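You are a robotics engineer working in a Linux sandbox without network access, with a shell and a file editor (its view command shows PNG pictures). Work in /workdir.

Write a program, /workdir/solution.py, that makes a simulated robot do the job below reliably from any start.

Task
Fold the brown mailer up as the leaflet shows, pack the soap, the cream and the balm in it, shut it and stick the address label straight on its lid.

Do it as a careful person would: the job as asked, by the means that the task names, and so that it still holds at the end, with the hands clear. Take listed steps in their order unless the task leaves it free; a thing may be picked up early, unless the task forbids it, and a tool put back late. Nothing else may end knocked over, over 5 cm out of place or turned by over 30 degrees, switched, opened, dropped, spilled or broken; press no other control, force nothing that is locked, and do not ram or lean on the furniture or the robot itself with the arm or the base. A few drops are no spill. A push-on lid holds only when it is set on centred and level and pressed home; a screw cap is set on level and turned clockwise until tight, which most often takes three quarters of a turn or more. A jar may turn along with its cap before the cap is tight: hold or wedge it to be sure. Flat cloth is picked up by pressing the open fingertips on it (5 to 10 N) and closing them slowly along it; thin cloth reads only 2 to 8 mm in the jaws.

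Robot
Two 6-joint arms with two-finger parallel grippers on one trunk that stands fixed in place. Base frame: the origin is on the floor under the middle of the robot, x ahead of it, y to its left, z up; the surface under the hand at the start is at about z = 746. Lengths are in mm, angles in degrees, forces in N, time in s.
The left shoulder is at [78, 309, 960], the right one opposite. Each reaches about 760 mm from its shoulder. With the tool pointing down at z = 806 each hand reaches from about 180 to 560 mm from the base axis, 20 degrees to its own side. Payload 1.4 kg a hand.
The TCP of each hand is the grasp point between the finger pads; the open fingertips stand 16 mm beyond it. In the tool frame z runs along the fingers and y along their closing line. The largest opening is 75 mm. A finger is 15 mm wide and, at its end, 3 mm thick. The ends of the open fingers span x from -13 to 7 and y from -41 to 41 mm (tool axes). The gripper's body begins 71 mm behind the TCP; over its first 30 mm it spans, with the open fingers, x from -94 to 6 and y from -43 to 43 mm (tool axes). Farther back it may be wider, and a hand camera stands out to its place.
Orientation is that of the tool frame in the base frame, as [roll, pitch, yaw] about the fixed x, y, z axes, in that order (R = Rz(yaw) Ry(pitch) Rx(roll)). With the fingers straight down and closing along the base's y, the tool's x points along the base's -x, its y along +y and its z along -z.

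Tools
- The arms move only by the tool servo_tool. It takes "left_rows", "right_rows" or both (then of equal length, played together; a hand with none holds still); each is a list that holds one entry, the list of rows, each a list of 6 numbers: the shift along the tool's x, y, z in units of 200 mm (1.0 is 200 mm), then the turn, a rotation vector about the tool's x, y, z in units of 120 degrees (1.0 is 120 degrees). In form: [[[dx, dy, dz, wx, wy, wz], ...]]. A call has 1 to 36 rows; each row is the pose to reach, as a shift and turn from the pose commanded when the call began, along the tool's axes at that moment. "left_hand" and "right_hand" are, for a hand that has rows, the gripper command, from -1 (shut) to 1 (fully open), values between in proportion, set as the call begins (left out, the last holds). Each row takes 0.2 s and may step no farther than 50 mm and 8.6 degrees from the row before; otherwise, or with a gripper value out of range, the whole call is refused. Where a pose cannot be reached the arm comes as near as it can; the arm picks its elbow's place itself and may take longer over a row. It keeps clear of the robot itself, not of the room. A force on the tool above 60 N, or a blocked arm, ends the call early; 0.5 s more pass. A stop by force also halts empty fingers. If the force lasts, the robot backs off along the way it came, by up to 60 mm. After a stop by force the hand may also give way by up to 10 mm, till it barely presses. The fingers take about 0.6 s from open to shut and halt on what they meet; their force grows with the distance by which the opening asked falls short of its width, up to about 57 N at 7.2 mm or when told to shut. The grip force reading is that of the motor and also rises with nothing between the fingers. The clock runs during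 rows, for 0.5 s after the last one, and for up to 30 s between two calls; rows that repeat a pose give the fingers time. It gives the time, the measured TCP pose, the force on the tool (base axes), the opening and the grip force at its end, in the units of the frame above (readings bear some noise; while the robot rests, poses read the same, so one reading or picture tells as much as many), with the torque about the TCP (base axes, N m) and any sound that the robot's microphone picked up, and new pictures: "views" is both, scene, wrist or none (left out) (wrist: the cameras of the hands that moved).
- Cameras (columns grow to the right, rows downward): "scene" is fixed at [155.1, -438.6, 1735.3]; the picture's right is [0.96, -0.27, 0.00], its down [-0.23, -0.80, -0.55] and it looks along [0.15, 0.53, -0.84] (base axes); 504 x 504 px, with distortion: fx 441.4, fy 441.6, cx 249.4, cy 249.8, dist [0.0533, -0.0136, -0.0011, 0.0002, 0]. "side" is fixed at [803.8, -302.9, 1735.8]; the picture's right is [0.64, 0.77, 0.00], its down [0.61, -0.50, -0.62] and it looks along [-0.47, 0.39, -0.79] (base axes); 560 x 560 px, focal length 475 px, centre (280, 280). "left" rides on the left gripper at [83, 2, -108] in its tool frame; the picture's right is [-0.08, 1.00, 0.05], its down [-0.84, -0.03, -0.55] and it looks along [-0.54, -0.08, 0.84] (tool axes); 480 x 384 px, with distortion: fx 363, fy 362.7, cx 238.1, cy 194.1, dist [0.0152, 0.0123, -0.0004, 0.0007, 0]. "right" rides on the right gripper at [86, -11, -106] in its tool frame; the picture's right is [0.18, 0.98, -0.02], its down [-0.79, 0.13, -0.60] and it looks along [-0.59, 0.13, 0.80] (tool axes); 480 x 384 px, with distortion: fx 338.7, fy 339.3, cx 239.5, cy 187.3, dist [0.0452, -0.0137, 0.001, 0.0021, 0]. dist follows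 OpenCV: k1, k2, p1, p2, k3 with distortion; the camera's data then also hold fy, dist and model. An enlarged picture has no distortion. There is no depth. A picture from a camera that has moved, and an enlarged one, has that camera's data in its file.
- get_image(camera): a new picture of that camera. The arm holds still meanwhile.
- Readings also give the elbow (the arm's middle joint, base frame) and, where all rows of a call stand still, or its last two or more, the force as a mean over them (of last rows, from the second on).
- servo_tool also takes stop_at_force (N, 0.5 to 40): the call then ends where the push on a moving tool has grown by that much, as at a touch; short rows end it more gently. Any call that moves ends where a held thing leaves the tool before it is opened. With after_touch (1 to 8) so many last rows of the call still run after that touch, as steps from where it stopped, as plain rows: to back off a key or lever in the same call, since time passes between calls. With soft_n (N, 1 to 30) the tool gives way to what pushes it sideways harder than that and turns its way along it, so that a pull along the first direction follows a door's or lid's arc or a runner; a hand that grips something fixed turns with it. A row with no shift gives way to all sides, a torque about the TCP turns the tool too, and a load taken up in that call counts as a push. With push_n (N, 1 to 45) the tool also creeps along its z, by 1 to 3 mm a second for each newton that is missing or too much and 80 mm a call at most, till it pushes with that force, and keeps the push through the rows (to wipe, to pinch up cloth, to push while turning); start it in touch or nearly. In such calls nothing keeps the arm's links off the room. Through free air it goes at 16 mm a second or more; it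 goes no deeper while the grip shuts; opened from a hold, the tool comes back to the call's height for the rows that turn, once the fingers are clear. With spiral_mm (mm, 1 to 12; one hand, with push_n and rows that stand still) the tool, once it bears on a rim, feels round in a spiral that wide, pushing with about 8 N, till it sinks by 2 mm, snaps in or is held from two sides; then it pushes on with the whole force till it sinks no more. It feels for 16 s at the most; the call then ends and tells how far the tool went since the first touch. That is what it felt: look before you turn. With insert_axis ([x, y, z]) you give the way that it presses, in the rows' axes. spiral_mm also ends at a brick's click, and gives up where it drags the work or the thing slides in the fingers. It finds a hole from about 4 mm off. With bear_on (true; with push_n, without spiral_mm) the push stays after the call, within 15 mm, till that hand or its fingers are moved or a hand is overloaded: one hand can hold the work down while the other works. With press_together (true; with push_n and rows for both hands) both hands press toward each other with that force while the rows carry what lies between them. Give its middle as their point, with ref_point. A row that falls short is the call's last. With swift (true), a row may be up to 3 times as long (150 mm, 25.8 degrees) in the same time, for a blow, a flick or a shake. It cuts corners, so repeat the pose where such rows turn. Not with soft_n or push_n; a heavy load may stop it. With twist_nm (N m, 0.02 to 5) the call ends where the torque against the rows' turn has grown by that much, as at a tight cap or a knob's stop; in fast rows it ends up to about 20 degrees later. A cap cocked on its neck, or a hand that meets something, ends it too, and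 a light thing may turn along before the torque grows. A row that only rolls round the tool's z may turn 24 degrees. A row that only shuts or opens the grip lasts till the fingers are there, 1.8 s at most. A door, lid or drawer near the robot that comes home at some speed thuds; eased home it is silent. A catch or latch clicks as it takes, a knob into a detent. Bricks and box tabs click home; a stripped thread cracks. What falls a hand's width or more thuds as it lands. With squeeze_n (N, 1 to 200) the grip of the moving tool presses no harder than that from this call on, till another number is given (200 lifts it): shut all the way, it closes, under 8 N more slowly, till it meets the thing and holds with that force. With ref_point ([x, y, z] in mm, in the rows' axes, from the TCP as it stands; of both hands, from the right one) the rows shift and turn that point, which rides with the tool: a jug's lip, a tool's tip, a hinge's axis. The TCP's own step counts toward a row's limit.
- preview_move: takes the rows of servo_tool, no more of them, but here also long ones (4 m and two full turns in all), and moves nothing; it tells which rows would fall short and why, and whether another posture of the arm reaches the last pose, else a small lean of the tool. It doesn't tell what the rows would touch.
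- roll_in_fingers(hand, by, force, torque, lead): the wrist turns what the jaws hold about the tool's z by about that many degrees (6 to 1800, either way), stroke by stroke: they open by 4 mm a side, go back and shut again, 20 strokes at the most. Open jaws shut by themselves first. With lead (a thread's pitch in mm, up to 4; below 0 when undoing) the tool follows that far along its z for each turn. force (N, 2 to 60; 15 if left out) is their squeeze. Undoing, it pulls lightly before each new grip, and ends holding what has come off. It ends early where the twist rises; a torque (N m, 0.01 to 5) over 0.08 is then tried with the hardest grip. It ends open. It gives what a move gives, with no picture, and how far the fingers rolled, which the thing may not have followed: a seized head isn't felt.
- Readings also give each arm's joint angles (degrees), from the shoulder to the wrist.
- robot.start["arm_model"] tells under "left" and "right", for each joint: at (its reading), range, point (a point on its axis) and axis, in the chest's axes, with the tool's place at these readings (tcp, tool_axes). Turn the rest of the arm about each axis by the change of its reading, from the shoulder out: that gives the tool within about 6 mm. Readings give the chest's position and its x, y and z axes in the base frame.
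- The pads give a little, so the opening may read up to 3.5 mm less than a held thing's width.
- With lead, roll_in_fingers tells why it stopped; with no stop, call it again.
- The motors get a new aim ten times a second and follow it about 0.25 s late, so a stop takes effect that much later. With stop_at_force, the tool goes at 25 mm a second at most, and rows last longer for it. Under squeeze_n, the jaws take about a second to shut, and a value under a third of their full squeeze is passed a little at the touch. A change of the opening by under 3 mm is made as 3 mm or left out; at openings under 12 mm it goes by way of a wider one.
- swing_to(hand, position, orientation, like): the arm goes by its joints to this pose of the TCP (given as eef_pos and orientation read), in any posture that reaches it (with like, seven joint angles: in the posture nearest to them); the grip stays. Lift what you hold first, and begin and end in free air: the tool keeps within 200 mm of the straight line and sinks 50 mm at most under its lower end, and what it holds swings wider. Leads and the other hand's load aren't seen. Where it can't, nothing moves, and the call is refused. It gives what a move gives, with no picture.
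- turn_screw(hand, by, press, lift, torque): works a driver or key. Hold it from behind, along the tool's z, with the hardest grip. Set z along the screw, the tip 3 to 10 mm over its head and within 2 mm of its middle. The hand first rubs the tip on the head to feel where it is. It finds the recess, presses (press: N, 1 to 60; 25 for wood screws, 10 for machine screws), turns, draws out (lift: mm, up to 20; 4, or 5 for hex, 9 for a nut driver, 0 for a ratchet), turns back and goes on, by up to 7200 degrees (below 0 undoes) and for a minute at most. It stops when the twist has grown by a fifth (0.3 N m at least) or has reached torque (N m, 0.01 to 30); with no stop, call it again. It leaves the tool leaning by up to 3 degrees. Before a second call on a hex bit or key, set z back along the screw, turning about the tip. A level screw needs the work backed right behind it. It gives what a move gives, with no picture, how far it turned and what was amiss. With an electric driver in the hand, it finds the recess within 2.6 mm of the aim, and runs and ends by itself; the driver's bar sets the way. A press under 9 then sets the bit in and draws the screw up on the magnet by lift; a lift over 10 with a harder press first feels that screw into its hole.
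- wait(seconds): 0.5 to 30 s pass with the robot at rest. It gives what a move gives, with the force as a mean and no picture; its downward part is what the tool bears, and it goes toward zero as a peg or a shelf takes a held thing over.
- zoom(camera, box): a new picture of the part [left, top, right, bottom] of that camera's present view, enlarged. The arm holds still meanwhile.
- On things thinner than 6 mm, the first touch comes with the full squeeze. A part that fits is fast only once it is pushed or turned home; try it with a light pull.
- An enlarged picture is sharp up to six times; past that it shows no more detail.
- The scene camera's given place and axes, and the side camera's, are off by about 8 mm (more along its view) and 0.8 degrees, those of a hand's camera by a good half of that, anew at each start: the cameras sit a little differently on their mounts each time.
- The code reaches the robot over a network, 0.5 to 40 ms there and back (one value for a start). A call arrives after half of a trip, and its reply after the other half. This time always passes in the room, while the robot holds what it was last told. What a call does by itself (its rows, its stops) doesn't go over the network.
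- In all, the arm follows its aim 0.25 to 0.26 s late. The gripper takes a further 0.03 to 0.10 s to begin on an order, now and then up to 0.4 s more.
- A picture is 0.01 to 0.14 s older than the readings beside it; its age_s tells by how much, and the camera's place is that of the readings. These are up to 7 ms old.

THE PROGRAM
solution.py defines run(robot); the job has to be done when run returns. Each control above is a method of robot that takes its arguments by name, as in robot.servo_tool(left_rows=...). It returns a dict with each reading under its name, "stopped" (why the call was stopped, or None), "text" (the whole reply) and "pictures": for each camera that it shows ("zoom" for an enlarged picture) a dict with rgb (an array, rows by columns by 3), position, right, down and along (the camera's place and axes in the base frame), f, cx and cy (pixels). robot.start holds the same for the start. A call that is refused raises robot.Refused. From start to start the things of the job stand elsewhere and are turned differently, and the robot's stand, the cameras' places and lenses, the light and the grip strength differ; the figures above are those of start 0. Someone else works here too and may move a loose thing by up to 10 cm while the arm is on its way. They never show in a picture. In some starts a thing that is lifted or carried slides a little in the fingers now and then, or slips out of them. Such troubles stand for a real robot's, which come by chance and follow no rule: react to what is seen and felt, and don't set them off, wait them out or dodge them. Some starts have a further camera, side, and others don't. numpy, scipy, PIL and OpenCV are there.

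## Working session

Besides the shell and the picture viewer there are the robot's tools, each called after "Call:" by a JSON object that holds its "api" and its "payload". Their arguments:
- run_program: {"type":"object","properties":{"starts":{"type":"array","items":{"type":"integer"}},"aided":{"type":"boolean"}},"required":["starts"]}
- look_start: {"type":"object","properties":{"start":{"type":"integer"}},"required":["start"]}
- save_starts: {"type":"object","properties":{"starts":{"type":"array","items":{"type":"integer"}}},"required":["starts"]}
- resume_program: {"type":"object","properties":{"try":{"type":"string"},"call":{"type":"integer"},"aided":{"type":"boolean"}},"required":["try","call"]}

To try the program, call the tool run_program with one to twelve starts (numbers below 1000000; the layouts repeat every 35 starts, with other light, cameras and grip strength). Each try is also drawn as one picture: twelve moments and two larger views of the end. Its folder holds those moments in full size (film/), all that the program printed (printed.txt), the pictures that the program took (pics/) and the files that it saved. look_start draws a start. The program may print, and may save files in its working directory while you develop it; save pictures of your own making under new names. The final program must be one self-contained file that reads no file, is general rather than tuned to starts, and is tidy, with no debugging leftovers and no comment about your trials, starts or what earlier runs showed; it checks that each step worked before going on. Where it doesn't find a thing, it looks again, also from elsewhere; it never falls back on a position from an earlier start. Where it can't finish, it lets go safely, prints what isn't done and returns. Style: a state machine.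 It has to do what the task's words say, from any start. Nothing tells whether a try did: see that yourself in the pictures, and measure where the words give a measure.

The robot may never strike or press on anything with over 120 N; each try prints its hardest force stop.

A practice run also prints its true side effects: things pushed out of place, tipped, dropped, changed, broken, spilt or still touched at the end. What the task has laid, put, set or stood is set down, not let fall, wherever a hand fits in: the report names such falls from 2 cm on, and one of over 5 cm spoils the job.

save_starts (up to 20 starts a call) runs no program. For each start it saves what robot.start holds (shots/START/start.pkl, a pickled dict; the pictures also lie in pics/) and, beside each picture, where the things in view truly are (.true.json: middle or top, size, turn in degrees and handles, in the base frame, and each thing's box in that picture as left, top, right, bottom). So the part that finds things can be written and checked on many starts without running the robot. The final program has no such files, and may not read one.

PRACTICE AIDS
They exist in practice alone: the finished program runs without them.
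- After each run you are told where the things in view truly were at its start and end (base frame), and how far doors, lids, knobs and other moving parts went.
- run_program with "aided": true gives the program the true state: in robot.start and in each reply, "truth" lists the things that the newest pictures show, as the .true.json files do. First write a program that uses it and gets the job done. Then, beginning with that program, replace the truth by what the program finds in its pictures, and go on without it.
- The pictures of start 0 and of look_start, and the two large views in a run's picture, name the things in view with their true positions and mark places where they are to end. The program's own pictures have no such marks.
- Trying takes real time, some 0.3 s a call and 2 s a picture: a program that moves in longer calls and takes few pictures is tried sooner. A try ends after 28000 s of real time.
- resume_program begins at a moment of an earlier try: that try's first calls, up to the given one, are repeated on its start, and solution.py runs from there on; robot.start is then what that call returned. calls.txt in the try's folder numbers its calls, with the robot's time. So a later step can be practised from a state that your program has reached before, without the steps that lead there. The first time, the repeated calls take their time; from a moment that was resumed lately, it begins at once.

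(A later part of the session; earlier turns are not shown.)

View /workdir/view/a.png

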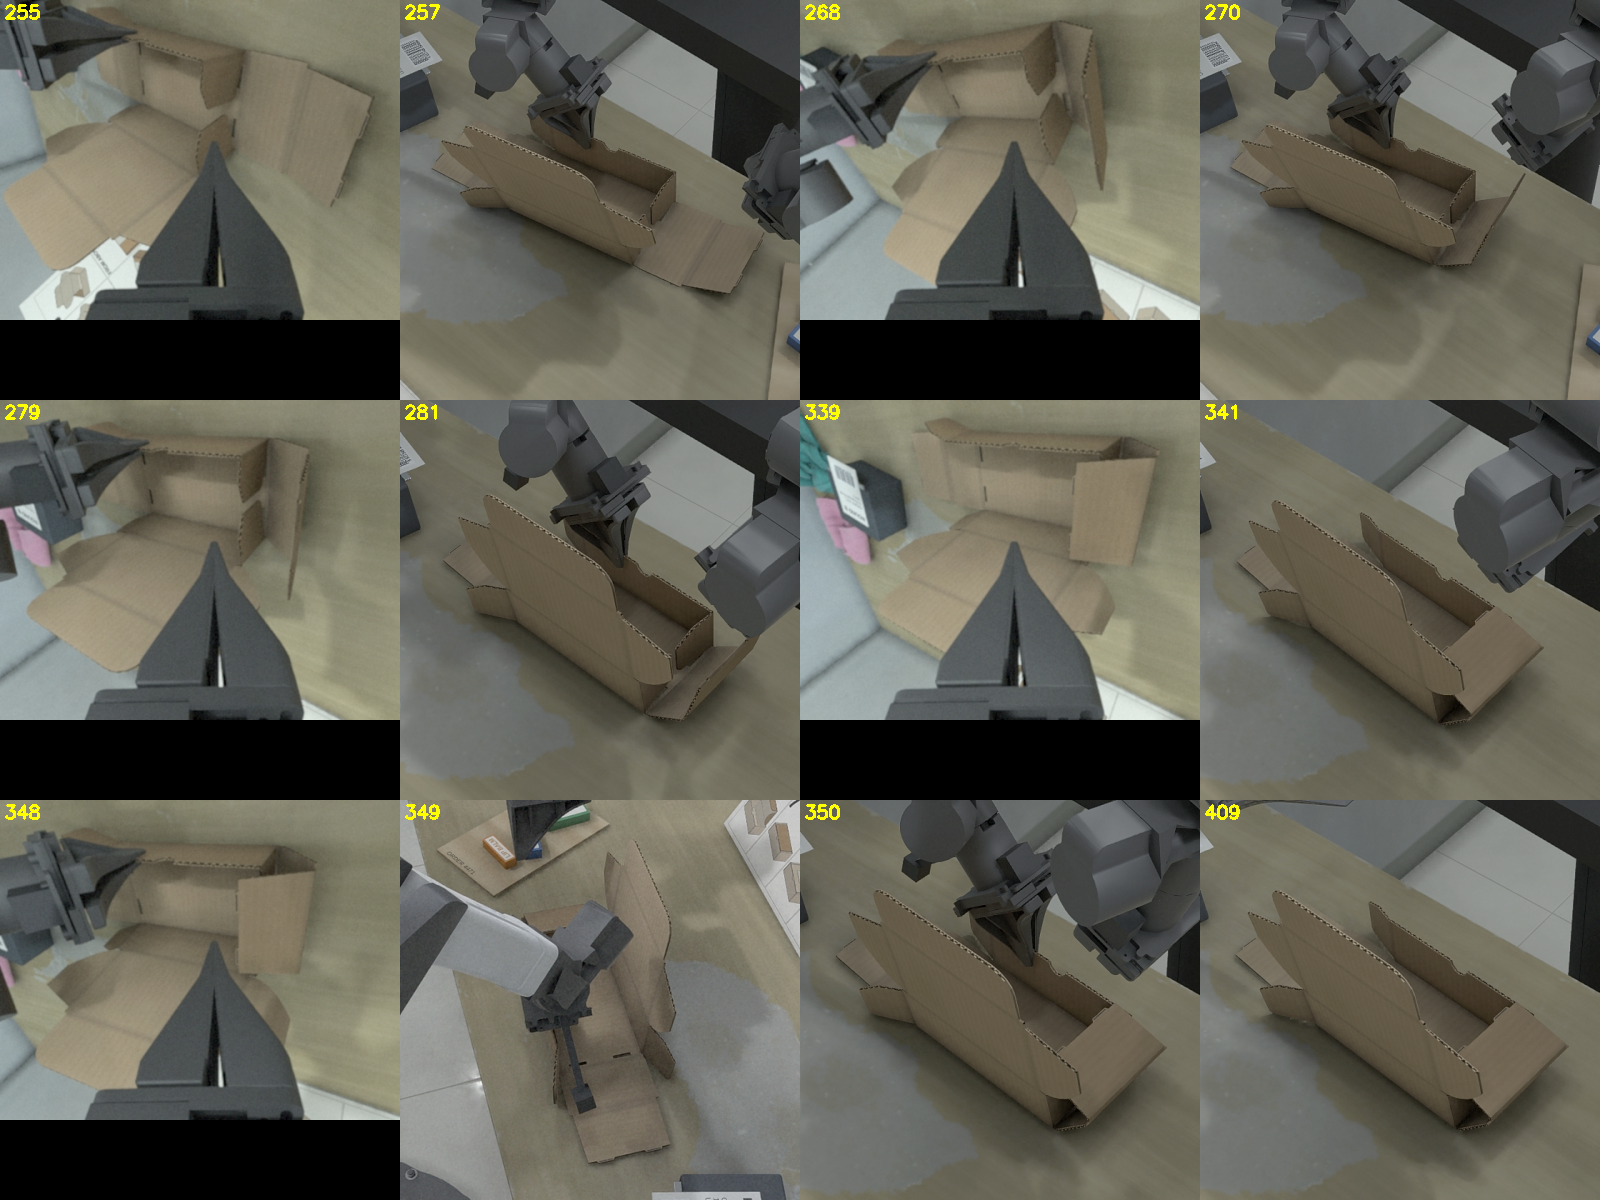

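```bash
cd /workdir && cat tools/roll.py; for d in runs/09[389]_*; do python3 - "$d" <<'E'
import sys,re
d=sys.argv[1]
try: L=open(d+'/notes.txt').read().split('\n')
except: sys.exit()
cur={}; out=[]; side=None
for l in L:
    for k,v in re.findall(r'(\b[LR]?[a-z ]+?)=(-?\d+)',l.split('TRUE')[-1] if 'TRUE' in l else ''): cur[k.strip()]=int(v)
    if '] over' in l: side=l.split('over ')[1][0].upper(); out.append(f"| {side} b{cur.get('back')} f{cur.get('front')}:")
    if '] press' in l: out.append(f"P{cur.get(side+'top')}")
    if '] sheared' in l: out.append('s')
    if '] shut' in l: out.append(re.search(r' w (\d+\.\d)',l).group(1))
print(d[-3:],' '.join(out))
E
done
```

```text
import sys,glob,re
for d in sorted(sum((glob.glob('/workdir/runs/%s*'%p) for p in sys.argv[1:]),[])):
    try: L=open(d+'/notes.txt').read().split('\n')
    except: continue
    cur={}; out=None
    for l in L:
        for k,v in re.findall(r'(?<![a-zA-Z])((?:[LR]back |[LR]front )?[A-Za-z]+)=(-?\d+)',l): cur[k]=v
        if 'CHECKPOINT' in l:
            if out and len(out)>1: print(' '.join(out)[:330])
            out=[d[-12:-9]+d[-3:]+' '+l.split()[5][0]] if 'roll' in l else None
            if out: s=l.split()[5][0].upper()
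        elif out is not None:
            m=re.search(r'\] (over|shut|sheared|press) . at .*err \[([^\]]*)\] F \[([^\]]*)\] w ([\d.]+)',l)
            if m: out.append('%s%.1f(%s,%s)'%(m[1][0] if m[1]!='sheared' else 'X',float(m[4]),cur.get(s+'top'),cur.get(s+'inner'))+(' b%s f%s'%(cur.get('back'),cur.get('front')) if m[1]=='over' else ''))
            if 'click' in l and 'FAIL' not in l: out.append('C'*l.count('click'))
            if 'FAILURE' in l: out.append('FAIL')
208 | L b86 f86: 8.6 P69 8.3 P81 | R b88 f88: 8.6 P82 P82 P82 | L b91 f89:
209 
210 | L b83 f83: 16.6 s 9.8 s 8.5 P75 8.5 P77 8.5 P77 8.5 P79 8.6 P79 | R b86 f87: 19.5 s 13.9 s 8.8 P80 P80 P80 | L b90 f89:
211 | L b89 f90: 8.7 P72 8.6 P82 | R b88 f90: 8.6 P83 P83 P83 | L b91 f90:
212 | L b88 f90: 19.4 s 13.4 s 8.6 P81 | R b88 f90: 19.0 s 13.4 s 9.1 P70 8.4 P80 P80 P80 | L b91 f90:
213 
214 | L b88 f90: 17.2 s 8.4 P81 | R b88 f90: 18.0 s 8.4 P83 P83 P83 | L b90 f90:
215 | L b88 f90: 8.5 P80 | R b88 f90: 16.7 s 8.5 P83 P83 P83 | L b90 f90:
216 | L b87 f90: 15.5 s 8.9 P81 | R b87 f90: 18.1 s 8.5 P80 P80 | L b91 f90:
217 | L b86 f90: 8.6 P80 | R b88 f90: 8.7 P69 8.4 P81 P81 P81 | L b90 f90:
218 | L b87 f90: 8.9 P81 | R b87 f90: 8.9 P81 P81 P81 | L b91 f90:
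219 | L b88 f90: 17.3 s 8.6 P80 | R b88 f90: 16.1 s 10.5 s 8.5 P80 P80 P80 | L b91 f90:
220 | L b87 f91: 9.5 s 8.6 P72 8.6 P80 | R b87 f91: 16.0 s 8.5 P80 P80 P80 | L b91 f89:
221 | L b86 f86: 17.2 s 8.5 P82 | R b88 f89: 17.2 s 8.5 P81 P81 P81
222 | L b88 f90: 19.5 s 14.3 s 8.4 P80 | R b88 f90: 19.3 s 12.2 s 8.4 P80 P79 P79 | L b91 f90:
223 | L b88 f91: 19.0 s 12.9 s 8.7 P80 | R b88 f91: 18.4 s 12.8 s 8.7 P80 P80 P80 | L b91 f89:
224 | L b88 f90: 18.1 s 8.5 P81 | R b87 f90: 16.6 s 8.5 P81 P81 P81 | L b91 f90:
225 | L b88 f90: 8.8 P80 | R b88 f90: 18.5 s 8.8 P80 P80 | L b91 f90:
226 | L b89 f87: 8.5 P81 | R b87 f87: 8.5 P81 P81 P81 | L b91 f89:
227 | L b89 f91: 8.6 P80 | R b89 f91: 8.6 P81 P81 P81 | L b90 f91:
228 | L b88 f91: 8.4 P80 | R b88 f91: 8.4 P82 P82 P82 | L b91 f91:
229 | L b85 f90: 8.6 P82 | R b88 f90: 8.5 P81 P81 P81 | L b91 f90:
230 | L b67 f86: 37.0 s 31.2 s 28.5 s 26.1 s 25.4 s 24.5 s 23.8 s 21.9 s 20.0 s
231 | L b88 f90: 17.8 s 8.5 P82 | R b88 f90: 16.6 s 8.5 P81 P81 P81 | L b90 f90:
206 | L b88 f90: 19.0 s 12.2 s 8.6 P79 | R b88 f90: 18.2 s 12.8 s 8.6 P79 P79 P79 | L b90 f90:
210 | L b85 f82: 8.5 P70 8.5 P67 8.3 P64 8.3 P64 8.3 P64 8.3 P64 8.3 P66 8.5 P66 8.2 P66 | L b86 f90: 8.3 P65 8.3 P65 8.3 P65 8.3 P69 8.3 P69 8.3 P72 8.3 P75 8.5 P78 8.6 P80 | R b87 f90: 17.9 s 12.5 s 8.6 P80 P80 P80 | L b91 f90:
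221 | L b87 f87: 18.2 s 13.0 s 8.5 P81 | R b87 f87: 17.8 s 8.5 P81 P81 P81 | L b90 f88:
225 | L b88 f89: 18.5 s 8.4 P82 | R b88 f88: 18.2 s 8.4 P83 P83 P83 | L b90 f89:
229 
230 | L b81 f87: 8.5 P75 8.5 P80 | R b88 f87: 9.1 P75 8.6 P81 P81 P81 | L b91 f89:
232 | L b88 f83: 8.6 P69 8.3 P78 8.6 P80 | R b86 f87: 16.9 s 8.6 P81 P81 P81 | L b90 f89:
233 | L b86 f88: 8.7 P82 | R b88 f88: 8.7 P82 P82 P82 | L b90 f90:
234 | L b87 f90: 8.8 P81 | R b87 f89: 8.6 P81 P81 P81 | L b91 f89:
235 | L b79 f83: 8.5 P63 8.4 P64 8.4 P61 8.4 P61 8.3 P61 8.2 P66 8.3 | L b85 f90: 8.3 P59 8.2 P61 8.2 P69 8.2 P76 8.5 P71 8.5 P82 | R b88 f90: 17.5 s 8.6 P80 P80 P80
236 | L b86 f90: 17.4 s 9.6 s 8.4 P80 | R b87 f90: 18.6 s 12.2 s 8.4 P77 8.7 P80 P80 P80 | L b91 f90:
237 
```

```bash
cd /workdir && cat > exp/two.py <<'E'
def main(robot):
    DEV['patience']=2; job=revive(Job,robot); DEV['until']=('pick','soap'); job.run()
E
python3 tools/build.py exp/two.py
```

```text
(no output)
```

Call:
{"api": "run_program", "payload": {"starts": [253,255], "aided": true}}

```text
start 253: the program ran to its end; ended at 699 s after 360 calls; force stops 0; side effects: none; picture: runs/102_start253/film.png
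truly, at the start (base frame, mm): brown mailer middle [409.0, -53.0, 744.0], turned -147.0 degrees; soap middle [398.0, 415.0, 758.0], turned -61.0 degrees; brown mailer inside top [411.0, -56.0, 745.0], turned -147.0 degrees; cream middle [438.0, 340.0, 756.0], turned 11.0 degrees; balm middle [492.0, 249.0, 757.0], turned 167.0 degrees; address label middle [342.0, -453.0, 817.0], turned -77.0 degrees; label feeder middle [367.0, -447.0, 780.0], turned -77.0 degrees; brown mailer right lid wing middle [411.0, -259.0, 744.0], turned to 0.0 degrees (shut 90.0, open 0.0); teal t-shirt middle [302.0, -684.0, 779.0], its own corners (two of the hem, then the upper outer ends) [[297.0, -763.0, 744.0], [290.0, -689.0, 744.0], [398.0, -640.0, 743.0], [217.0, -733.0, 743.0]], the middle of its top edge [320.0, -601.0, 747.0], 19% lying open; brown mailer right back ear middle [355.0, -190.0, 744.0], turned to 0.0 degrees (shut 90.0, open 0.0); brown mailer right inner wall middle [242.0, -160.0, 744.0], turned to 0.0 degrees (shut 90.0, open 0.0); brown mailer right wall top middle [270.0, -142.0, 744.0], turned to 0.0 degrees (shut 90.0, open 0.0); brown mailer right outer wall middle [300.0, -123.0, 744.0], turned to -0.0 degrees (shut 90.0, open 0.0); brown mailer tuck flap middle [548.0, -269.0, 744.0], turned to -0.0 degrees (shut 90.0, open 0.0); order board middle [455.0, 339.0, 745.0], turned 25.0 degrees; washcloth middle [513.0, -657.0, 764.0], its own corners [[499.0, -704.0, 745.0], [576.0, -621.0, 745.0], [480.0, -635.0, 781.0], [416.0, -722.0, 745.0]], 28% lying open
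truly, at the end (base frame, mm): brown mailer middle [396.0, -32.0, 744.0], turned -50.0 degrees; soap middle [398.0, 415.0, 758.0], turned -61.0 degrees; brown mailer inside top [399.0, -29.0, 745.0], turned -50.0 degrees; cream middle [406.0, -22.0, 754.0], turned -50.0 degrees; balm middle [381.0, -44.0, 755.0], turned 130.0 degrees; address label middle [342.0, -453.0, 817.0], turned -77.0 degrees; brown mailer tuck flap middle [440.0, 5.0, 944.0], turned to -0.0 degrees (shut 90.0, open 0.0); brown mailer left lid wing middle [368.0, 89.0, 862.0], turned to 1.3 degrees (shut 90.0, open 0.0); brown mailer left wall top middle [334.0, 41.0, 807.0], turned to 80.1 degrees (shut 90.0, open 0.0); brown mailer lid middle [440.0, 5.0, 862.0], turned to 0.5 degrees (shut 90.0, open 0.0); brown mailer left front ear middle [310.0, 21.0, 774.0], turned to 89.8 degrees (shut 90.0, open 0.0); brown mailer left inner wall middle [337.0, 38.0, 777.0], turned to 99.2 degrees (shut 90.0, open 0.0); brown mailer left outer wall middle [332.0, 44.0, 775.0], turned to 89.6 degrees (shut 90.0, open 0.0); brown mailer left back ear middle [359.0, 62.0, 774.0], turned to 89.5 degrees (shut 90.0, open 0.0); brown mailer front wall middle [352.0, -68.0, 775.0], turned to 90.1 degrees (shut 90.0, open 0.0); brown mailer back wall middle [439.0, 5.0, 775.0], turned to 89.3 degrees (shut 90.0, open 0.0)
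truly, parts that move: brown mailer right lid wing turns from 90 (shut) to 0 (open) degrees: 0 at the start, 0 to 0 on the way, 0 at the end; brown mailer right back ear turns from 90 (shut) to 0 (open) degrees: 0 at the start, -34.1 to 167.8 on the way, 89.6 at the end; brown mailer right inner wall turns from 90 (shut) to 0 (open) degrees: 0 at the start, -0.1 to 109.4 on the way, 98.6 at the end; brown mailer right wall top turns from 90 (shut) to 0 (open) degrees: 0 at the start, 0 to 98.8 on the way, 80.7 at the end; brown mailer right outer wall turns from 90 (shut) to 0 (open) degrees: -0 at the start, -0.4 to 90.5 on the way, 89.6 at the end; brown mailer tuck flap turns from 90 (shut) to 0 (open) degrees: -0 at the start, -0 to -0 on the way, -0 at the end; brown mailer lid turns from 90 (shut) to 0 (open) degrees: -0 at the start, -0 to 6.8 on the way, 0.5 at the end; brown mailer back wall turns from 90 (shut) to 0 (open) degrees: -0 at the start, -0.4 to 149.7 on the way, 89.3 at the end

start 255: the program ran to its end; ended at 739 s after 391 calls; force stops 0; side effects: none; picture: runs/102_start255/film.png
truly, at the start (base frame, mm): brown mailer middle [422.0, -1.0, 751.0], turned -112.0 degrees; soap middle [493.0, 435.0, 766.0], turned 11.0 degrees; brown mailer inside top [425.0, -3.0, 753.0], turned -112.0 degrees; cream middle [423.0, 391.0, 766.0], turned 89.0 degrees; balm middle [370.0, 365.0, 765.0], turned 113.0 degrees; address label middle [482.0, -319.0, 825.0], turned -103.0 degrees; brown mailer left front ear middle [386.0, 142.0, 751.0], turned to -0.0 degrees (shut 90.0, open 0.0); order board middle [419.0, 405.0, 753.0], turned -60.0 degrees; label feeder middle [507.0, -325.0, 787.0], turned -103.0 degrees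; teal t-shirt middle [446.0, -582.0, 787.0], its own corners (two of the hem, then the upper outer ends) [[451.0, -661.0, 752.0], [435.0, -589.0, 751.0], [535.0, -526.0, 751.0], [367.0, -641.0, 751.0]], the middle of its top edge [453.0, -497.0, 755.0], 19% lying open; brown mailer left inner wall middle [496.0, 184.0, 751.0], turned to 0.0 degrees (shut 90.0, open 0.0); brown mailer left wall top middle [483.0, 152.0, 751.0], turned to 0.0 degrees (shut 90.0, open 0.0); brown mailer right inner wall middle [348.0, -186.0, 751.0], turned to 0.0 degrees (shut 90.0, open 0.0); brown mailer left outer wall middle [470.0, 120.0, 751.0], turned to -0.0 degrees (shut 90.0, open 0.0); brown mailer front wall middle [340.0, 31.0, 751.0], turned to 0.0 degrees (shut 90.0, open 0.0); brown mailer right wall top middle [360.0, -154.0, 751.0], turned to 0.0 degrees (shut 90.0, open 0.0)
truly, at the end (base frame, mm): brown mailer middle [381.0, -24.0, 751.0], turned -48.0 degrees; soap middle [493.0, 435.0, 766.0], turned 11.0 degrees; brown mailer inside top [384.0, -22.0, 753.0], turned -48.0 degrees; cream middle [393.0, -12.0, 763.0], turned -49.0 degrees; balm middle [365.0, -35.0, 762.0], turned 131.0 degrees; address label middle [482.0, -319.0, 825.0], turned -103.0 degrees; brown mailer tuck flap middle [425.0, 14.0, 952.0], turned to 0.0 degrees (shut 90.0, open 0.0); brown mailer left lid wing middle [350.0, 95.0, 870.0], turned to 7.1 degrees (shut 90.0, open 0.0); brown mailer left wall top middle [318.0, 47.0, 815.0], turned to 79.3 degrees (shut 90.0, open 0.0); brown mailer lid middle [425.0, 14.0, 869.0], turned to 0.2 degrees (shut 90.0, open 0.0); brown mailer left front ear middle [295.0, 26.0, 782.0], turned to 89.5 degrees (shut 90.0, open 0.0); brown mailer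 left inner wall middle [321.0, 44.0, 785.0], turned to 99.9 degrees (shut 90.0, open 0.0); brown mailer left outer wall middle [316.0, 50.0, 783.0], turned to 89.7 degrees (shut 90.0, open 0.0); brown mailer front wall middle [339.0, -62.0, 783.0], turned to 89.3 degrees (shut 90.0, open 0.0); brown mailer left back ear middle [342.0, 68.0, 782.0], turned to 89.6 degrees (shut 90.0, open 0.0); brown mailer back wall middle [424.0, 13.0, 783.0], turned to 89.3 degrees (shut 90.0, open 0.0)
truly, parts that move: brown mailer left front ear turns from 90 (shut) to 0 (open) degrees: -0 at the start, -47.5 to 164.3 on the way, 89.5 at the end; brown mailer left inner wall turns from 90 (shut) to 0 (open) degrees: 0 at the start, 0 to 110.7 on the way, 99.9 at the end; brown mailer left wall top turns from 90 (shut) to 0 (open) degrees: 0 at the start, 0 to 93.1 on the way, 79.3 at the end; brown mailer right inner wall turns from 90 (shut) to 0 (open) degrees: 0 at the start, -0.4 to 113.2 on the way, 100.3 at the end; brown mailer left outer wall turns from 90 (shut) to 0 (open) degrees: -0 at the start, -0 to 90.6 on the way, 89.7 at the end; brown mailer front wall turns from 90 (shut) to 0 (open) degrees: 0 at the start, -0.3 to 153.4 on the way, 89.3 at the end; brown mailer right wall top turns from 90 (shut) to 0 (open) degrees: 0 at the start, 0 to 98 on the way, 79 at the end; brown mailer right outer wall turns from 90 (shut) to 0 (open) degrees: -0 at the start, -0.2 to 90.6 on the way, 89.7 at the end
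```

```bash
cd /workdir && tools/sm 102; python3 tools/roll.py 102; tools/nn 102_start255 'CHECKPOINT ear left back' 90 170
```

```text
253 |  | END pick soap
255 | align x2 | END pick soap
102253 l o62.7(99,28) b88 f89 s19.0(90,73) X13.7(75,96) s13.7(73,99) X10.6(69,110) s8.7(76,104) CC p9.1(80,100)
102253 r o62.3(99,28) b88 f89 s20.1(90,74) X14.1(74,98) s13.7(72,101) X10.6(70,109) s8.4(72,108) CC p9.1(81,99)
102255 l o61.9(91,38) b85 f90 s19.1(82,83) X13.7(73,100) s13.3(71,102) X9.7(71,111) s8.3(71,108) p9.4(76,104) s8.6(76,104) p9.4(79,101) s8.6(79,101) CC p9.4(79,101)
102255 r o62.3(94,28) b86 f90 s19.1(90,74) X14.4(76,94) s14.0(73,98) X10.8(70,108) s9.4(70,108) p10.1(70,110) s13.0(70,102) X10.1(67,113) s8.6(71,110) p9.4(77,103) s8.6(77,103) CC p9.4(80,101)
203 == ear left back 
206 left back ear l at [42.6 55.4 22.8] err [2.7 -0.5 3.] F [-1. 1.3 -1.5] w 0.0 Lback ear=161 back=76
208 left back ear l at [19.6 118.6 18.2] err [0.7 0.8 1.6] F [-1.2 -0.6 0.5] w 0.0 Lback ear=96
212 look [-0.1 0.1 -0.1] 88%/3 back 76(99) LbackE 95(46) 2s
212 == ear left front 
215 left front ear l at [-38.9 57.7 11.8] err [-6.6 0.1 -1.5] F [-0.4 0.8 2.1] w 0.0 Lfront ear=164 front=84
217 left front ear l at [-17. 117.3 14.] err [0.9 0.9 0.5] F [0. 0.7 -0.9] w 0.0 Lfront ear=98
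221 look [-0.2 0.2 -0.] 87%/3 LfrontE 98(65) 2s
221 == flap left 
226 took r at [-57.2 -36.2 42.1] err [-0.7 1.8 -0.9] F [1.6 0.3 0.7] w 2.5 box[439, 29, 752] yaw14 front=90
231 look [1. 0.1 -0.1] 90%/3 front 90(99) 2s
233 heeled r at [-55. -45.8 56.6] err [2.4 -1.3 0.] F [1.4 0.4 -1.5] w 2.5 Router=4 box[442, 25, 769] yaw14 tilt7
235 under l at [-1.4 191. 52.7] err [-1.3 0.3 -1.5] F [-0.1 0. 0.3] w 49.7 Linner=9 Louter=8 Ltop=17 Router=1 box[439, 24, 752] yaw14
236 flap up l at [-1.6 36.4 85.8] err [0.6 5.8 -0.4] F [-2.1 2.5 3.] w 29.9 Linner=24 Louter=91 Ltop=58 box[439, 24, 751] yaw14
238 flap eased l at [-3.1 173.9 85.2] err [-0.8 0.9 0.2] F [-1.8 -1.7 1.1] w 29.9 Linner=8 Louter=36 Ltop=29
243 look [1. -0.9 -0.1] 88%/3 Louter 39(71) Ltop 33(64) 3s
243 == roll left 
245 lid l at [65.7 69.8 120.1] err [-2.6 -0.2 0.1] F [7.4 1.6 0.1] w 0.0 back=90 box[439, 24, 752] yaw14
247 lid l at [98.4 70.4 113.2] err [-1.1 0.4 -0.4] F [-8.7 -1.1 0.3] w 0.0 box[439, 24, 751] yaw14
253 look [-3.7 1. 1.5] 84%/3 back 84(99) 3s
255 over l at [15.3 93.2 38.3] err [-12.6 9.3 -11.6] F [-0.2 -0.1 5.6] w 61.9 Linner=38 Louter=91 Ltop=91 back=85 box[432, 32, 751] yaw3
259 shut l at [27. 90.7 28.1] err [-0.9 -4.6 6.2] F [-6.3 1.7 8.8] w 19.1 Lback ear=92 Lfront ear=93 Linner=83 Ltop=82
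260 sheared l at [27.3 93.4 30.] err [-0.6 0.5 3.] F [1. -4.2 2.3] w 13.7 Lback ear=89 Lfront ear=90 Linner=100 Ltop=73 box[432, 32, 752] yaw2
262 shut l at [26.7 92.7 28.2] err [-1.3 -2.6 6.3] F [-7.3 5.2 8.] w 13.3 Linner=102 Ltop=71 box[432, 32, 751] yaw2
263 sheared l at [26.7 96.1 31.5] err [-1.3 3.3 4.5] F [1.3 -7.6 6.2] w 9.7 Linner=111 box[432, 32, 754] yaw3 tilt2
264 shut l at [27.2 94.8 28.4] err [-0.7 -0.5 6.4] F [-6.7 3.5 7.4] w 8.3 Linner=108 box[430, 31, 751] yaw1
266 press l at [28.9 96. 28.1] err [0.9 0.7 5.2] F [-0.1 -0.4 0.1] w 9.4 Linner=104 Ltop=76
268 shut l at [28.3 94.4 27.1] err [0.3 -0.9 5.2] F [-3.4 1.4 4.2] w 8.6 
270 press l at [29.5 95.8 26.6] err [1.6 0.5 3.7] F [-3.6 1.7 2.9] w 9.4 Linner=101 Ltop=79
272 shut l at [28.3 94.9 25.2] err [0.3 -0.4 3.3] F [-4.7 1.9 5.5] w 8.6 box[431, 31, 751] yaw1
274 !! {'heard': 'click, click'}
274 press l at [28.7 95. 25.2] err [0.8 -0.3 2.3] F [-4.4 1.2 3.3] w 9.4 
280 == swap back=86
285 look [3.5 -0. -0.] 82%/3 Louter 91(99) Ltop 90(99) Linner 90(99) LfrontE 90(99) LbackE 90(99) OFF [0.5 2.8 -0.6] 2s
285 == ear right back box[407, 74, 755] yaw0 tilt2
287 right back ear r at [38.1 -56.2 18.5] err [3.1 0.3 2.3] F [0.1 -0.2 1.8] w 0.0 Rback ear=168 box[404, 76, 753] yaw-1 tilt1
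289 right back ear r at [17.9 -116.7 15.7] err [-0.6 -0.3 -1.3] F [-0.7 0.4 -0.4] w 0.0 Rback ear=99 box[405, 77, 753] yaw-1 tilt1
293 look [-2.5 0.6 -0.4] 84%/3 RbackE 99(34) 3s
293 == ear right front 
295 right front ear r at [-40.1 -56.3 9.9] err [-8.1 1.2 -2.7] F [-0.2 -0.1 -1.1] w 0.0 Rfront ear=166 box[405, 80, 751] yaw0
297 right front ear r at [-17.9 -116.3 12.] err [-0.2 0.5 -0.3] F [2.1 -0.3 -1.2] w 0.0 Rfront ear=98 box[405, 80, 752] yaw-1
301 look [0.4 2.2 0.4] 84%/3 RfrontE 97(31) 2s
301 == flap right 
303 heeled l at [27.8 99.6 25.5] err [0.8 3.2 2.6] F [-3.6 0.2 5.8] w 8.6 box[407, 81, 770] yaw0 tilt10
305 under r at [-6.1 -189.2 53.1] err [-1.3 0.4 -1.1] F [2.7 -0.4 -1.3] w 49.7 Rinner=7 Router=16 Rtop=8 box[408, 78, 752] yaw1 tilt1
306 flap up r at [-2.6 -41.1 80.6] err [-0.4 -10.5 -5.7] F [-3.8 -4.7 1.4] w 29.9 Rinner=11 Router=91 Rtop=76 box[408, 79, 752] yaw1
308 flap eased r at [-2.3 -172.9 85.1] err [-0.1 0.2 -0.] F [-3.9 -0.4 1.] w 29.5 Rinner=0 Router=36 Rtop=39
313 look [2. -3.5 0.4] 79%/3 Router 39(23) Rtop 37(28) 3s
313 == roll right 
315 over r at [18.5 -89. 39.9] err [-9.4 -5.1 -9.9] F [-1.5 0.5 4.] w 62.3 Rinner=28 Router=91 Rtop=94
319 shut r at [29.5 -90.7 32.9] err [1.5 4.6 6.7] F [-2.7 -2.5 2.3] w 19.1 Rback ear=91 Rfront ear=91 Rinner=74 Rtop=90 box[409, 78, 752] yaw1
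320 sheared r at [29.3 -93.1 34.] err [1.4 -0.2 2.7] F [-0.6 0.1 1.5] w 14.4 Rinner=94 Rtop=76
322 shut r at [29.1 -91.9 33.] err [1.2 3.4 6.8] F [-3.8 -5.5 4.7] w 14.0 Rinner=98 Rtop=73 box[409, 79, 752] yaw1
323 sheared r at [29. -95.1 34.4] err [1.1 -2.2 3.1] F [4.3 6.7 2.6] w 10.8 Rinner=108 Rtop=70 box[411, 78, 753] yaw0 tilt1
324 shut r at [29. -94.3 32.8] err [1.1 1. 6.6] F [-3.6 -5.2 4.] w 9.4 box[410, 78, 752] yaw1
326 press r at [30.1 -95.3 32.8] err [2.1 -0. 5.6] F [-0.9 -1.3 -1.] w 10.1 Rinner=110 box[410, 79, 752] yaw1
328 shut r at [29.4 -92.5 33.6] err [1.5 2.8 7.4] F [-4. -4.1 6.9] w 13.0 Rback ear=92 Rfront ear=93 Rinner=102 box[410, 79, 751] yaw1
329 sheared r at [28.9 -95.1 34.9] err [1. -2.3 3.6] F [4. 8.2 1.5] w 10.1 Rback ear=90 Rfront ear=90 Rinner=113 Rtop=67 box[411, 78, 753] yaw0 tilt1
330 shut r at [29.5 -95.8 33.2] err [1.5 -0.5 7.] F [-4.5 -5.3 4.5] w 8.6 Rinner=110 Rtop=71 box[410, 78, 752] yaw1
332 press r at [30.7 -96.2 31.9] err [2.8 -0.9 4.8] F [-0.2 0.3 2.9] w 9.4 Rinner=103 Rtop=77
334 shut r at [28.5 -95.1 30.] err [0.5 0.2 3.8] F [-1.9 -2.3 2.3] w 8.6 box[410, 78, 751] yaw1
336 !! {'heard': 'click, click'}
336 press r at [29. -95.5 29.9] err [1.1 -0.2 2.7] F [0.3 -1. -1.6] w 9.4 Rinner=101 Rtop=80 box[410, 79, 752] yaw1
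342 == turn back=88 box[410, 79, 751] yaw1
352 look [1.9 -0.9 -0.2] 84%/3 Router 90(99) Rtop 90(99) Rinner 90(99) RfrontE 90(99) RbackE 90(99) 1s
352 == pick cream box[382, -24, 751] yaw41
354 found balm [370.4 368.3] err [2.6 1.5 -0.2 -0.1] [0.9 0.5]
354 found cream [423.3 394.] err [2.4 1.2 -1.2 -0.2] [-1.1 0.2]
354 found soap [492.8 437.3] err [2. 0.6 -1.2 -0.9] [-0.2 -3.1]
356 still lies cream 0.92
359 stalled l at [303.4 287.8 6.] err [-4. 3.6 -2.] F [1.3 0.2 18.7] w 43.2 
360 gripped cream l at [306.8 285.5 12.9] err [-0.6 1.3 0.9] F [0.3 0.2 -1.1] w 27.4 
360 [421.0, 391.0, 766.0] 90.0 0 [756.0, 776.0]
361 == stow cream 
363 above l at [1.5 2.6 98.6] err [0.1 2.6 -0.4] F [0.4 -0.5 0.3] w 27.4 
363 [380.0, -22.0, 852.0] -48.0 8 [840.0, 863.0]
364 down l at [13.2 2.6 10.1] err [-0.8 2.6 1.1] F [-1.4 1. 4.1] w 27.4 
364 [390.0, -14.0, 764.0] -49.0 7 [753.0, 775.0]
366 out l at [1.4 0.4 98.7] err [0.1 0.4 -0.3] F [0.2 0.6 -1.3] w 34.6 
366 [391.0, -13.0, 763.0] -49.0 0 [753.0, 772.0]
370 look [-0.2 -0.3 -0.] 84%/3 1s
372 inside cream 0.43
372 == packed cream 
372 == pick balm 
374 found balm [371.9 367.5] err [4.1 0.7 -0.2 0.3] [0.8 0.4]
374 found soap [494.1 437.] err [3.3 0.2 -1.2 -1.] [-0.4 -2.5]
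376 still lies balm 0.95
379 stalled l at [249.7 301.9 7.7] err [-1.8 3.6 -0.3] F [0.1 0.1 19.6] w 37.1 
380 gripped balm l at [252.1 297.7 12.7] err [0.6 -0.6 0.7] F [1.3 0.8 -0.9] w 21.2 
380 [371.0, 365.0, 765.0] 114.0 0 [757.0, 774.0]
```

```bash
cd /workdir && cat src/c_rig.py | sed -n 1,354p
```

```text
from b_fit import *  # DEV


# ---------------------------------------------------------------- the arms
# The work frame has the base's axes, with z = 0 on the table top.

TIP = vec(0, 0, 16)
FRICTION = vec(0.15, 0.39, 0.18, 0.14, 0.24, 0.23)
BACKLASH = 0.13
STIFFNESS = vec(78, 78, 74, 14, 14, 11)
# Errors of an arm: joint zeros, joint scales, sag of the wrist, stand, camera mount.
ERROR_MEAN = np.r_[0, 0.6, 0.4, 0, 0, 0, -0.2, 0, -0.4, 0, -0.2, 0, 0.4, 0.1, 0.2, 0.13,
                   0, 0, 0, 0, -0.9, 0, np.zeros(6)]
ERROR_SIGMA = np.r_[1.2, 1.2, 1.2, 2.5, 2.5, 2.5, 0.3, 0.8, 0.6, 0.7, 0.5, 0.2, 0.3, 0.3, 0.1, 0.1,
                    20, 20, 12, 0.4, 0.5, 1.0, 5, 4, 5, 0.4, 0.4, 0.4]
# Half the thickness of the shut fingers along the tool's z.
FINGER_Z, FINGER_HALF = vec(-63, -53, -12, 16), vec(23.3, 23.3, 6.3, 1.9)


class Failure(Exception):
    """A step that cannot be finished."""


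def tip_pose(tip, r):
    return frame(r, np.asarray(tip, float) - r @ TIP)


def shifted(t, d):
    return frame(t[:3, :3], t[:3, 3] + d)


def backed(t, distance):
    return t @ frame(p=(0, 0, -distance))


def reading(reply, hand):
    turn = Rotation.from_euler("xyz", reply[hand + "_orientation"], degrees=True)
    return frame(turn.as_matrix(), reply[hand + "_eef_pos"])


class Arm:
    """One arm: what it reads, what it was last told, and where its tool truly is."""

    def __init__(self, start, hand, table):
        self.hand, self.chain = hand, Chain(start, hand)
        self.stand = frame(p=(0, 0, -table))
        self.errors = ERROR_MEAN.copy()
        self.aim = reading(start, hand)
        self.mount = inv(self.aim) @ View(start["pictures"][hand]).pose
        self.way, self.push = np.zeros(6), np.zeros(3)
        self.sights, self.outline, self.tint, self.load = [], None, None, []
        self.q, self.slack = self.chain.at, 0.0
        self.read(start)
        self.wanted = self.q

    def read(self, reply):
        seed = np.array(reply[self.hand + "_joint angles"], float)[JOINTS]
        q = self.chain.solve(reading(reply, self.hand), seed)[0]
        self.slack = np.clip(self.slack + (q[0] - self.q[0]) / BACKLASH, -1, 1)
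        self.q = q
        self.opening = reply[self.hand + "_grip_width"]
        self.force = np.array(reply.get(self.hand + "_mean force", reply[self.hand + "_contact_force"]), float)  # TRACE

    def true_pose(self, q, slack, errors=None):
        e = self.errors if errors is None else errors
        tool, points, axes = self.chain.links(q)
        load = (np.cross(apply(tool, vec(-44, 0, -115)) - points[3:5], -0.011 * EZ) * axes[3:5]).sum(1)
        dq = e[:6] + e[6:12] * (q - vec(20, 50, 70, 45, 90, 0)) / 100
        dq[0] -= BACKLASH * slack
        dq[3:5] += e[12:14] * load + e[14:16] * np.tanh(load / 0.1)
        return self.foot(e) @ self.chain.links(q + dq)[0]

    def foot(self, errors):
        """The robot's base frame in the work frame, as this arm finds it."""
        root = self.chain.points[0]
        return self.stand @ frame(rotvec(errors[19:22]), errors[16:19] + root) @ frame(p=-root)

    @property
    def pose(self):
        return self.true_pose(self.q, self.slack)

    @property
    def tip(self):
        return apply(self.pose, TIP)

    @property
    def goal(self):
        return self.true_pose(self.wanted, self.way[0])

    def eye(self, errors=None):
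        e = self.errors if errors is None else errors
        return self.mount @ frame(rotvec(e[25:28]), e[22:25])

    def posture(self, poses):
        """Nearly exact joint readings for many true tool poses, and the places of the arm's joints."""
        foot = self.foot(self.errors)
        q, joints = self.chain.posture(inv(foot) @ np.asarray(poses))
        return q - self.errors[:6], apply(foot, joints)

    def poses(self, postures):
        return self.foot(self.errors) @ self.chain.links(postures + self.errors[:6])[0]

    def lead(self, q, push):
        """How far the joints' commands have to lie ahead for the fingertips to exert this push."""
        tool, points, axes = self.chain.links(q)
        tip = tool[..., None, :3, :3] @ TIP + tool[..., None, :3, 3]
        return np.degrees(np.cross(axes, tip - points) @ push / 1000 / STIFFNESS)

    def lag(self, pose=None):
        """The further push that would bring the fingertips to where they are wanted."""
        leads = np.stack([self.lead(self.q, axis) for axis in np.eye(3)], 1)
        wanted = self.wanted if pose is None else self.joints(pose, self.slack)
        return np.linalg.lstsq(leads / FRICTION[:, None], (wanted - self.q) / FRICTION, rcond=None)[0]

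    def joints(self, pose, slack=0.0):
        exact = self.posture(pose)[0]
        if exact[2] < -50:
            return exact
        q = np.clip(exact, self.chain.low, self.chain.high)
        for _ in range(2):
            q = q + wrap(exact - self.posture(self.true_pose(q, slack))[0])
        return q

    def relaxed(self, pose, margin):
        """The pose, turned about the fingertips as far as it takes to keep the joints off their ends."""
        for _ in range(8):
            q = self.joints(pose)
            if self.chain.margin(q) >= margin:
                break
            inside = np.clip(q, self.chain.low + margin + 1, self.chain.high - margin - 1)
            tip, turn = apply(pose, TIP), self.true_pose(q + 0.6 * (inside - q), 0.0)[:3, :3]
            too_far = q[2] < -50
            pose = tip_pose(tip, rot(unit(np.cross(EZ, self.chain.points[0] - tip)), 4) @ pose[:3, :3] if too_far else turn)
        return pose

    def rows(self, path, pushes):
        """Rows for true tool poses, led so that the soft joints overcome their friction and exert the pushes."""
        aims = [self.aim]
        for pose, push in zip(path, pushes):
            q = self.joints(pose, self.way[0])
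            if -25 < self.chain.margin(q) < 1 or q[2] < -50:
                q = self.joints(self.relaxed(pose, 1), self.way[0])
            if self.chain.margin(q) < -3:
                raise Failure(f"the {self.hand} hand cannot reach its next pose")
            way = np.clip(self.way + (q - self.wanted) / 0.12, -1, 1)
            q[0] += BACKLASH * (way[0] - self.way[0])
            self.wanted, self.way = q, way
            self.push = np.array(push, float)
            lead = FRICTION * way + self.lead(q, self.push)
            aim = self.chain.links(np.clip(q + lead, self.chain.low + 1, self.chain.high - 1))[0]
            step = gap(aims[-1], aim)
            excess = max(np.linalg.norm(step[:3]) / 49.5, np.linalg.norm(step[3:]) / 8.5)
            aims.append(aim if excess <= 1 else blend(aims[-1], aim, 1 / excess))
        back, self.aim = inv(aims.pop(0)), aims[-1]
        return [[float(v) for v in np.r_[d[:3, 3] / 200, logrot(d[:3, :3]) / 120]] for d in (back @ a for a in aims)]

    def restart(self):
        self.aim, self.wanted, self.way = self.chain.links(self.q)[0], self.q, np.zeros(6)
        self.push = np.zeros(3)

    def view(self, picture):
        """The hand camera's picture, with its true pose and with the fingers masked."""
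        view = View(picture)
        view.pose = self.pose @ self.eye()
        for s in (1, -1):
            for rim in ([(7, 16), (-7, 16), (7, -12), (-34, -12)], [(7, -12), (-34, -12), (7, -66), (-96, -50)]):
                corners = [(x, s * (self.opening / 2 + k * np.interp(z - 13 * (z < -20), FINGER_Z, FINGER_HALF)), z)
                           for x, z in rim for k in (0, 1)] + [(7, s * (self.opening / 2 + 23.3), -53)] * (rim[0][1] < 0)
                hull = cv2.convexHull(np.round(view.project(np.array(corners), self.eye())).astype(np.int32))
                cv2.fillConvexPoly(view.free, hull, 0)
        body = [(x, y, z) for x in (7, -96) for y in (-62, 62) for z in (-60, -80)]
        cv2.fillConvexPoly(view.free, cv2.convexHull(view.project(np.array(body), self.eye()).astype(np.int32)), 0)
        view.free = cv2.erode(view.free, np.ones((7, 7) if self.outline else (31, 31)))
        return view

    def trace_fingers(self, views):
        """Find the outline of the shut fingers in pictures with different backgrounds."""
        view = views[0]
        light = cv2.GaussianBlur(np.median([v.layers[..., 0] for v in views], axis=0), (0, 0), 0.8)
        z = np.r_[np.arange(12, -10, -2.0), np.arange(-16, -48, -3.0)]
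        half = np.interp(z, FINGER_Z, FINGER_HALF)
        places = np.vstack([np.c_[0 * z + 6.3, s * half, z] for s in (1, -1)] + [[6.1, 0, 15.6]] * 6)
        outward = np.vstack([np.tile(s * EY, (len(z), 1)) for s in (1, -1)] + [unit(EX + EZ)] * 6)
        px = view.project(places, self.mount)
        across = unit(view.project(places + outward, self.mount) - px)
        shifts = np.stack(np.meshgrid(np.arange(-30, 31), np.arange(-30, 31)), -1).reshape(-1, 1, 2)
        contrast = sample(light, px + shifts + 2 * across) - sample(light, px + shifts - 2 * across)
        px = px + shifts[np.argmax(contrast.sum(1))]
        offsets = np.arange(-9, 9.1, 0.5)
        rise = np.gradient(np.exp(sample(light, px[:, None] + offsets[:, None] * across[:, None])), axis=1)
        offset, _ = peaks(offsets, rise / rise.max(), 8)
        self.outline = (view, places, across, px + offset[:, None] * across)

    def calibrate(self):
        """Fit the arm's errors to the camera poses that were measured against the blank."""
        def residual(e):
            parts = [root @ gap(seen, inv(place) @ self.true_pose(q, slack, e) @ self.eye(e))
                     for q, slack, place, seen, root in self.sights]
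            if self.outline:
                view, places, across, found = self.outline
                parts.append(((view.project(places, self.eye(e)) - found) * across).sum(1) / 3)
            return np.concatenate(parts + [(e - ERROR_MEAN) / ERROR_SIGMA])

        count = 6 * len(self.sights)
        for _ in range(2):
            r = residual(self.errors)
            jac = np.stack([(residual(self.errors + d) - r) / 0.01 for d in 0.01 * np.eye(len(ERROR_MEAN))], 1)
            w = np.ones(len(r))
            for _ in range(8):
                step = -np.linalg.solve(jac.T @ (jac * w[:, None]), jac.T @ (w * r))
                misfit = ((r + jac @ step)[:count].reshape(-1, 6) ** 2).mean(1)
                w[:count] = np.repeat(1 / (1 + misfit / 3), 6)
            self.errors = self.errors + step
        return misfit


def steps_between(a, b, shift, turn):
    d = gap(a, b)
    return max(1, math.ceil(np.linalg.norm(d[:3]) / shift), math.ceil(np.linalg.norm(d[3:]) / turn))


def through(start, poses, speed):
    """Row poses along straight lines through the given poses, at about speed mm/s."""
    path = []
    for a, b in zip([start] + list(poses), poses):
        n = steps_between(a, b, min(0.2 * speed, 42), 7.0)
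        at_tip = frame(p=TIP)
        path += [blend(a @ at_tip, b @ at_tip, (i + 1) / n) @ inv(at_tip) for i in range(n)]
    return path


class Rig:
    """Both arms and the cameras, moved and read in the work frame."""

    def __init__(self, robot):
        self.robot = robot
        start = robot.start
        self.table = start["chest position"][2] - 210
        self.arms = {h: Arm(start, h, self.table) for h in HANDS}
        self.fixed = {c: View(p) for c, p in start["pictures"].items() if c not in HANDS}
        for view in self.fixed.values():
            view.pose = shifted(view.pose, -self.table * EZ)
        self.heard = ""

    def call(self, tool, **args):
        reply = getattr(self.robot, tool)(**args)
        if "left_eef_pos" in reply:
            for arm in self.arms.values():
                arm.read(reply)
        self.heard += " ".join(str(v) for k, v in reply.items() if "sound" in k or "heard" in k)
        trace(self, tool, args, reply)  # TRACE
        return reply

    def play(self, paths, grips=None, pushes=None, **options):
        """Run row poses for one or both hands, with a push of the fingertips for each row."""
        count = max(len(p) for p in paths.values())
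        paths = {h: p + p[-1:] * (count - len(p)) for h, p in paths.items()}
        pushes = {h: list((pushes or {}).get(h, [np.zeros(3)])) for h in paths}
        pushes = {h: p + p[-1:] * (count - len(p)) for h, p in pushes.items()}
        first, shortfalls = 0, 0
        for _ in range(count // 36 + 6):
            part = slice(first, min(first + 36, count))
            args = {h + "_rows": [self.arms[h].rows(p[part], pushes[h][part])] for h, p in paths.items()}
            for h, width in (grips or {}).items():
                args[h + "_hand"] = float(np.clip(width / 37.5 - 1, -1, 1))
            reply = self.call("servo_tool", **args, **options)
            stopped = reply["stopped"] or ""
            short = "".join(str(text) for key, text in reply.items() if "out of reach" in key)
            for h in paths if stopped else ():
                self.arms[h].restart()
            for h in (h for h in HANDS if stopped and h not in paths):
                # A stop commands both hands to where they are, so the idle one has to take up its push again.
                goal, push = self.arms[h].goal, self.arms[h].push
                self.arms[h].restart()
                if push.any():
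                    self.call("servo_tool", **{h + "_rows": [self.arms[h].rows([goal] * 3, [push] * 3)]})
            # Card that springs away from the fingers counts as lost; whoever carries checks the grip.
            blocked = stopped and "left the tool" not in stopped
            for h in paths if blocked or short else ():
                self.settle(h, reply)
            shortfalls += bool(short)
            if blocked or shortfalls > 1:
                break
            if stopped or short:
                row = re.search(r"row (\d+)", stopped or short)
                first = min(first + int(row[1]), part.stop) - 1 if row else part.stop - 1
                continue
            for h in paths:
                if abs(self.arms[h].way[0]) == 1:
                    self.arms[h].slack = self.arms[h].way[0]
            first = part.stop
            if first == count:
                return
        raise Failure(f"a move of the {' and '.join(paths)} hand ended early")

    def settle(self, hand, reply):
        """After a call that ended early, command the hand to where it is."""
        self.arms[hand].restart()
        try:
            self.call("swing_to", hand=hand, position=list(reply[hand + "_eef_pos"]),
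                      orientation=list(reply[hand + "_orientation"]))
        except self.robot.Refused:
            pass

    def line(self, hand, poses, speed=100, grip=None, push=(0, 0, 0), **options):
        path = through(self.arms[hand].goal, poses, speed)
        self.play({hand: path}, None if grip is None else {hand: grip}, {hand: [vec(*push)]}, **options)

    def press(self, hand, push, rows=3):
        arm = self.arms[hand]
        self.play({hand: [arm.goal] * rows}, None, {hand: np.linspace(arm.push, push, rows + 1)[1:]})

    def grip(self, hand, width, rows=3, **options):
        """Set the fingers. If that ends the call, the hand has given way, and they go on from there."""
        try:
            self.play({hand: [self.arms[hand].goal] * rows}, {hand: width}, **options)
        except Failure:
            self.play({hand: [self.arms[hand].goal] * rows}, {hand: width}, **options)

    def sweep(self, hand, a, b):
        """Row poses from a to b: the fingertips go straight while the wrist turns the way its joints allow."""
        arm = self.arms[hand]
        qa, qb = arm.joints(a), arm.joints(b)
        pa, pb = apply(a, TIP), apply(b, TIP)
        n = steps_between(a, b, 40, 7.0)
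        for _ in range(30):
            path = [tip_pose(pa + s * (pb - pa), arm.true_pose(qa + s * (qb - qa), 0.0)[:3, :3])
                    for s in np.arange(1, n + 1) / n]
            if arm.chain.margin(arm.posture(path)[0]).min() < 1:
                path = [arm.true_pose(qa + s * (qb - qa), 0.0) for s in np.arange(1, n + 1) / n]
            if all(steps_between(p, q, 44, 7.6) == 1 for p, q in zip([a] + path, path)):
                break
            n += 1 + n // 10
        return path

    def picture(self, camera):
        picture = self.call("get_image", camera=camera)["pictures"][camera]
        if camera in HANDS:
            return self.arms[camera].view(picture)
        view = View(picture)
        view.pose = self.fixed[camera].pose
        return view

    def close_up(self, camera, points):
        """An enlarged picture from a fixed camera that takes in these points."""
        whole = self.fixed[camera]
        px = whole.project(points, whole.pose)
        size = np.array(whole.rgb.shape[1::-1])
        half = np.clip(0.5 * np.ptp(px, axis=0).max() + 6, size.min() / 12, size.min() / 2)
        middle = np.clip(0.5 * (px.min(0) + px.max(0)), half, size - half)
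        box = [int(round(v)) for v in np.r_[middle - half, middle + half]]
        view = View(self.call("zoom", camera=camera, box=box)["pictures"]["zoom"])
        view.pose = whole.pose
        return view
```

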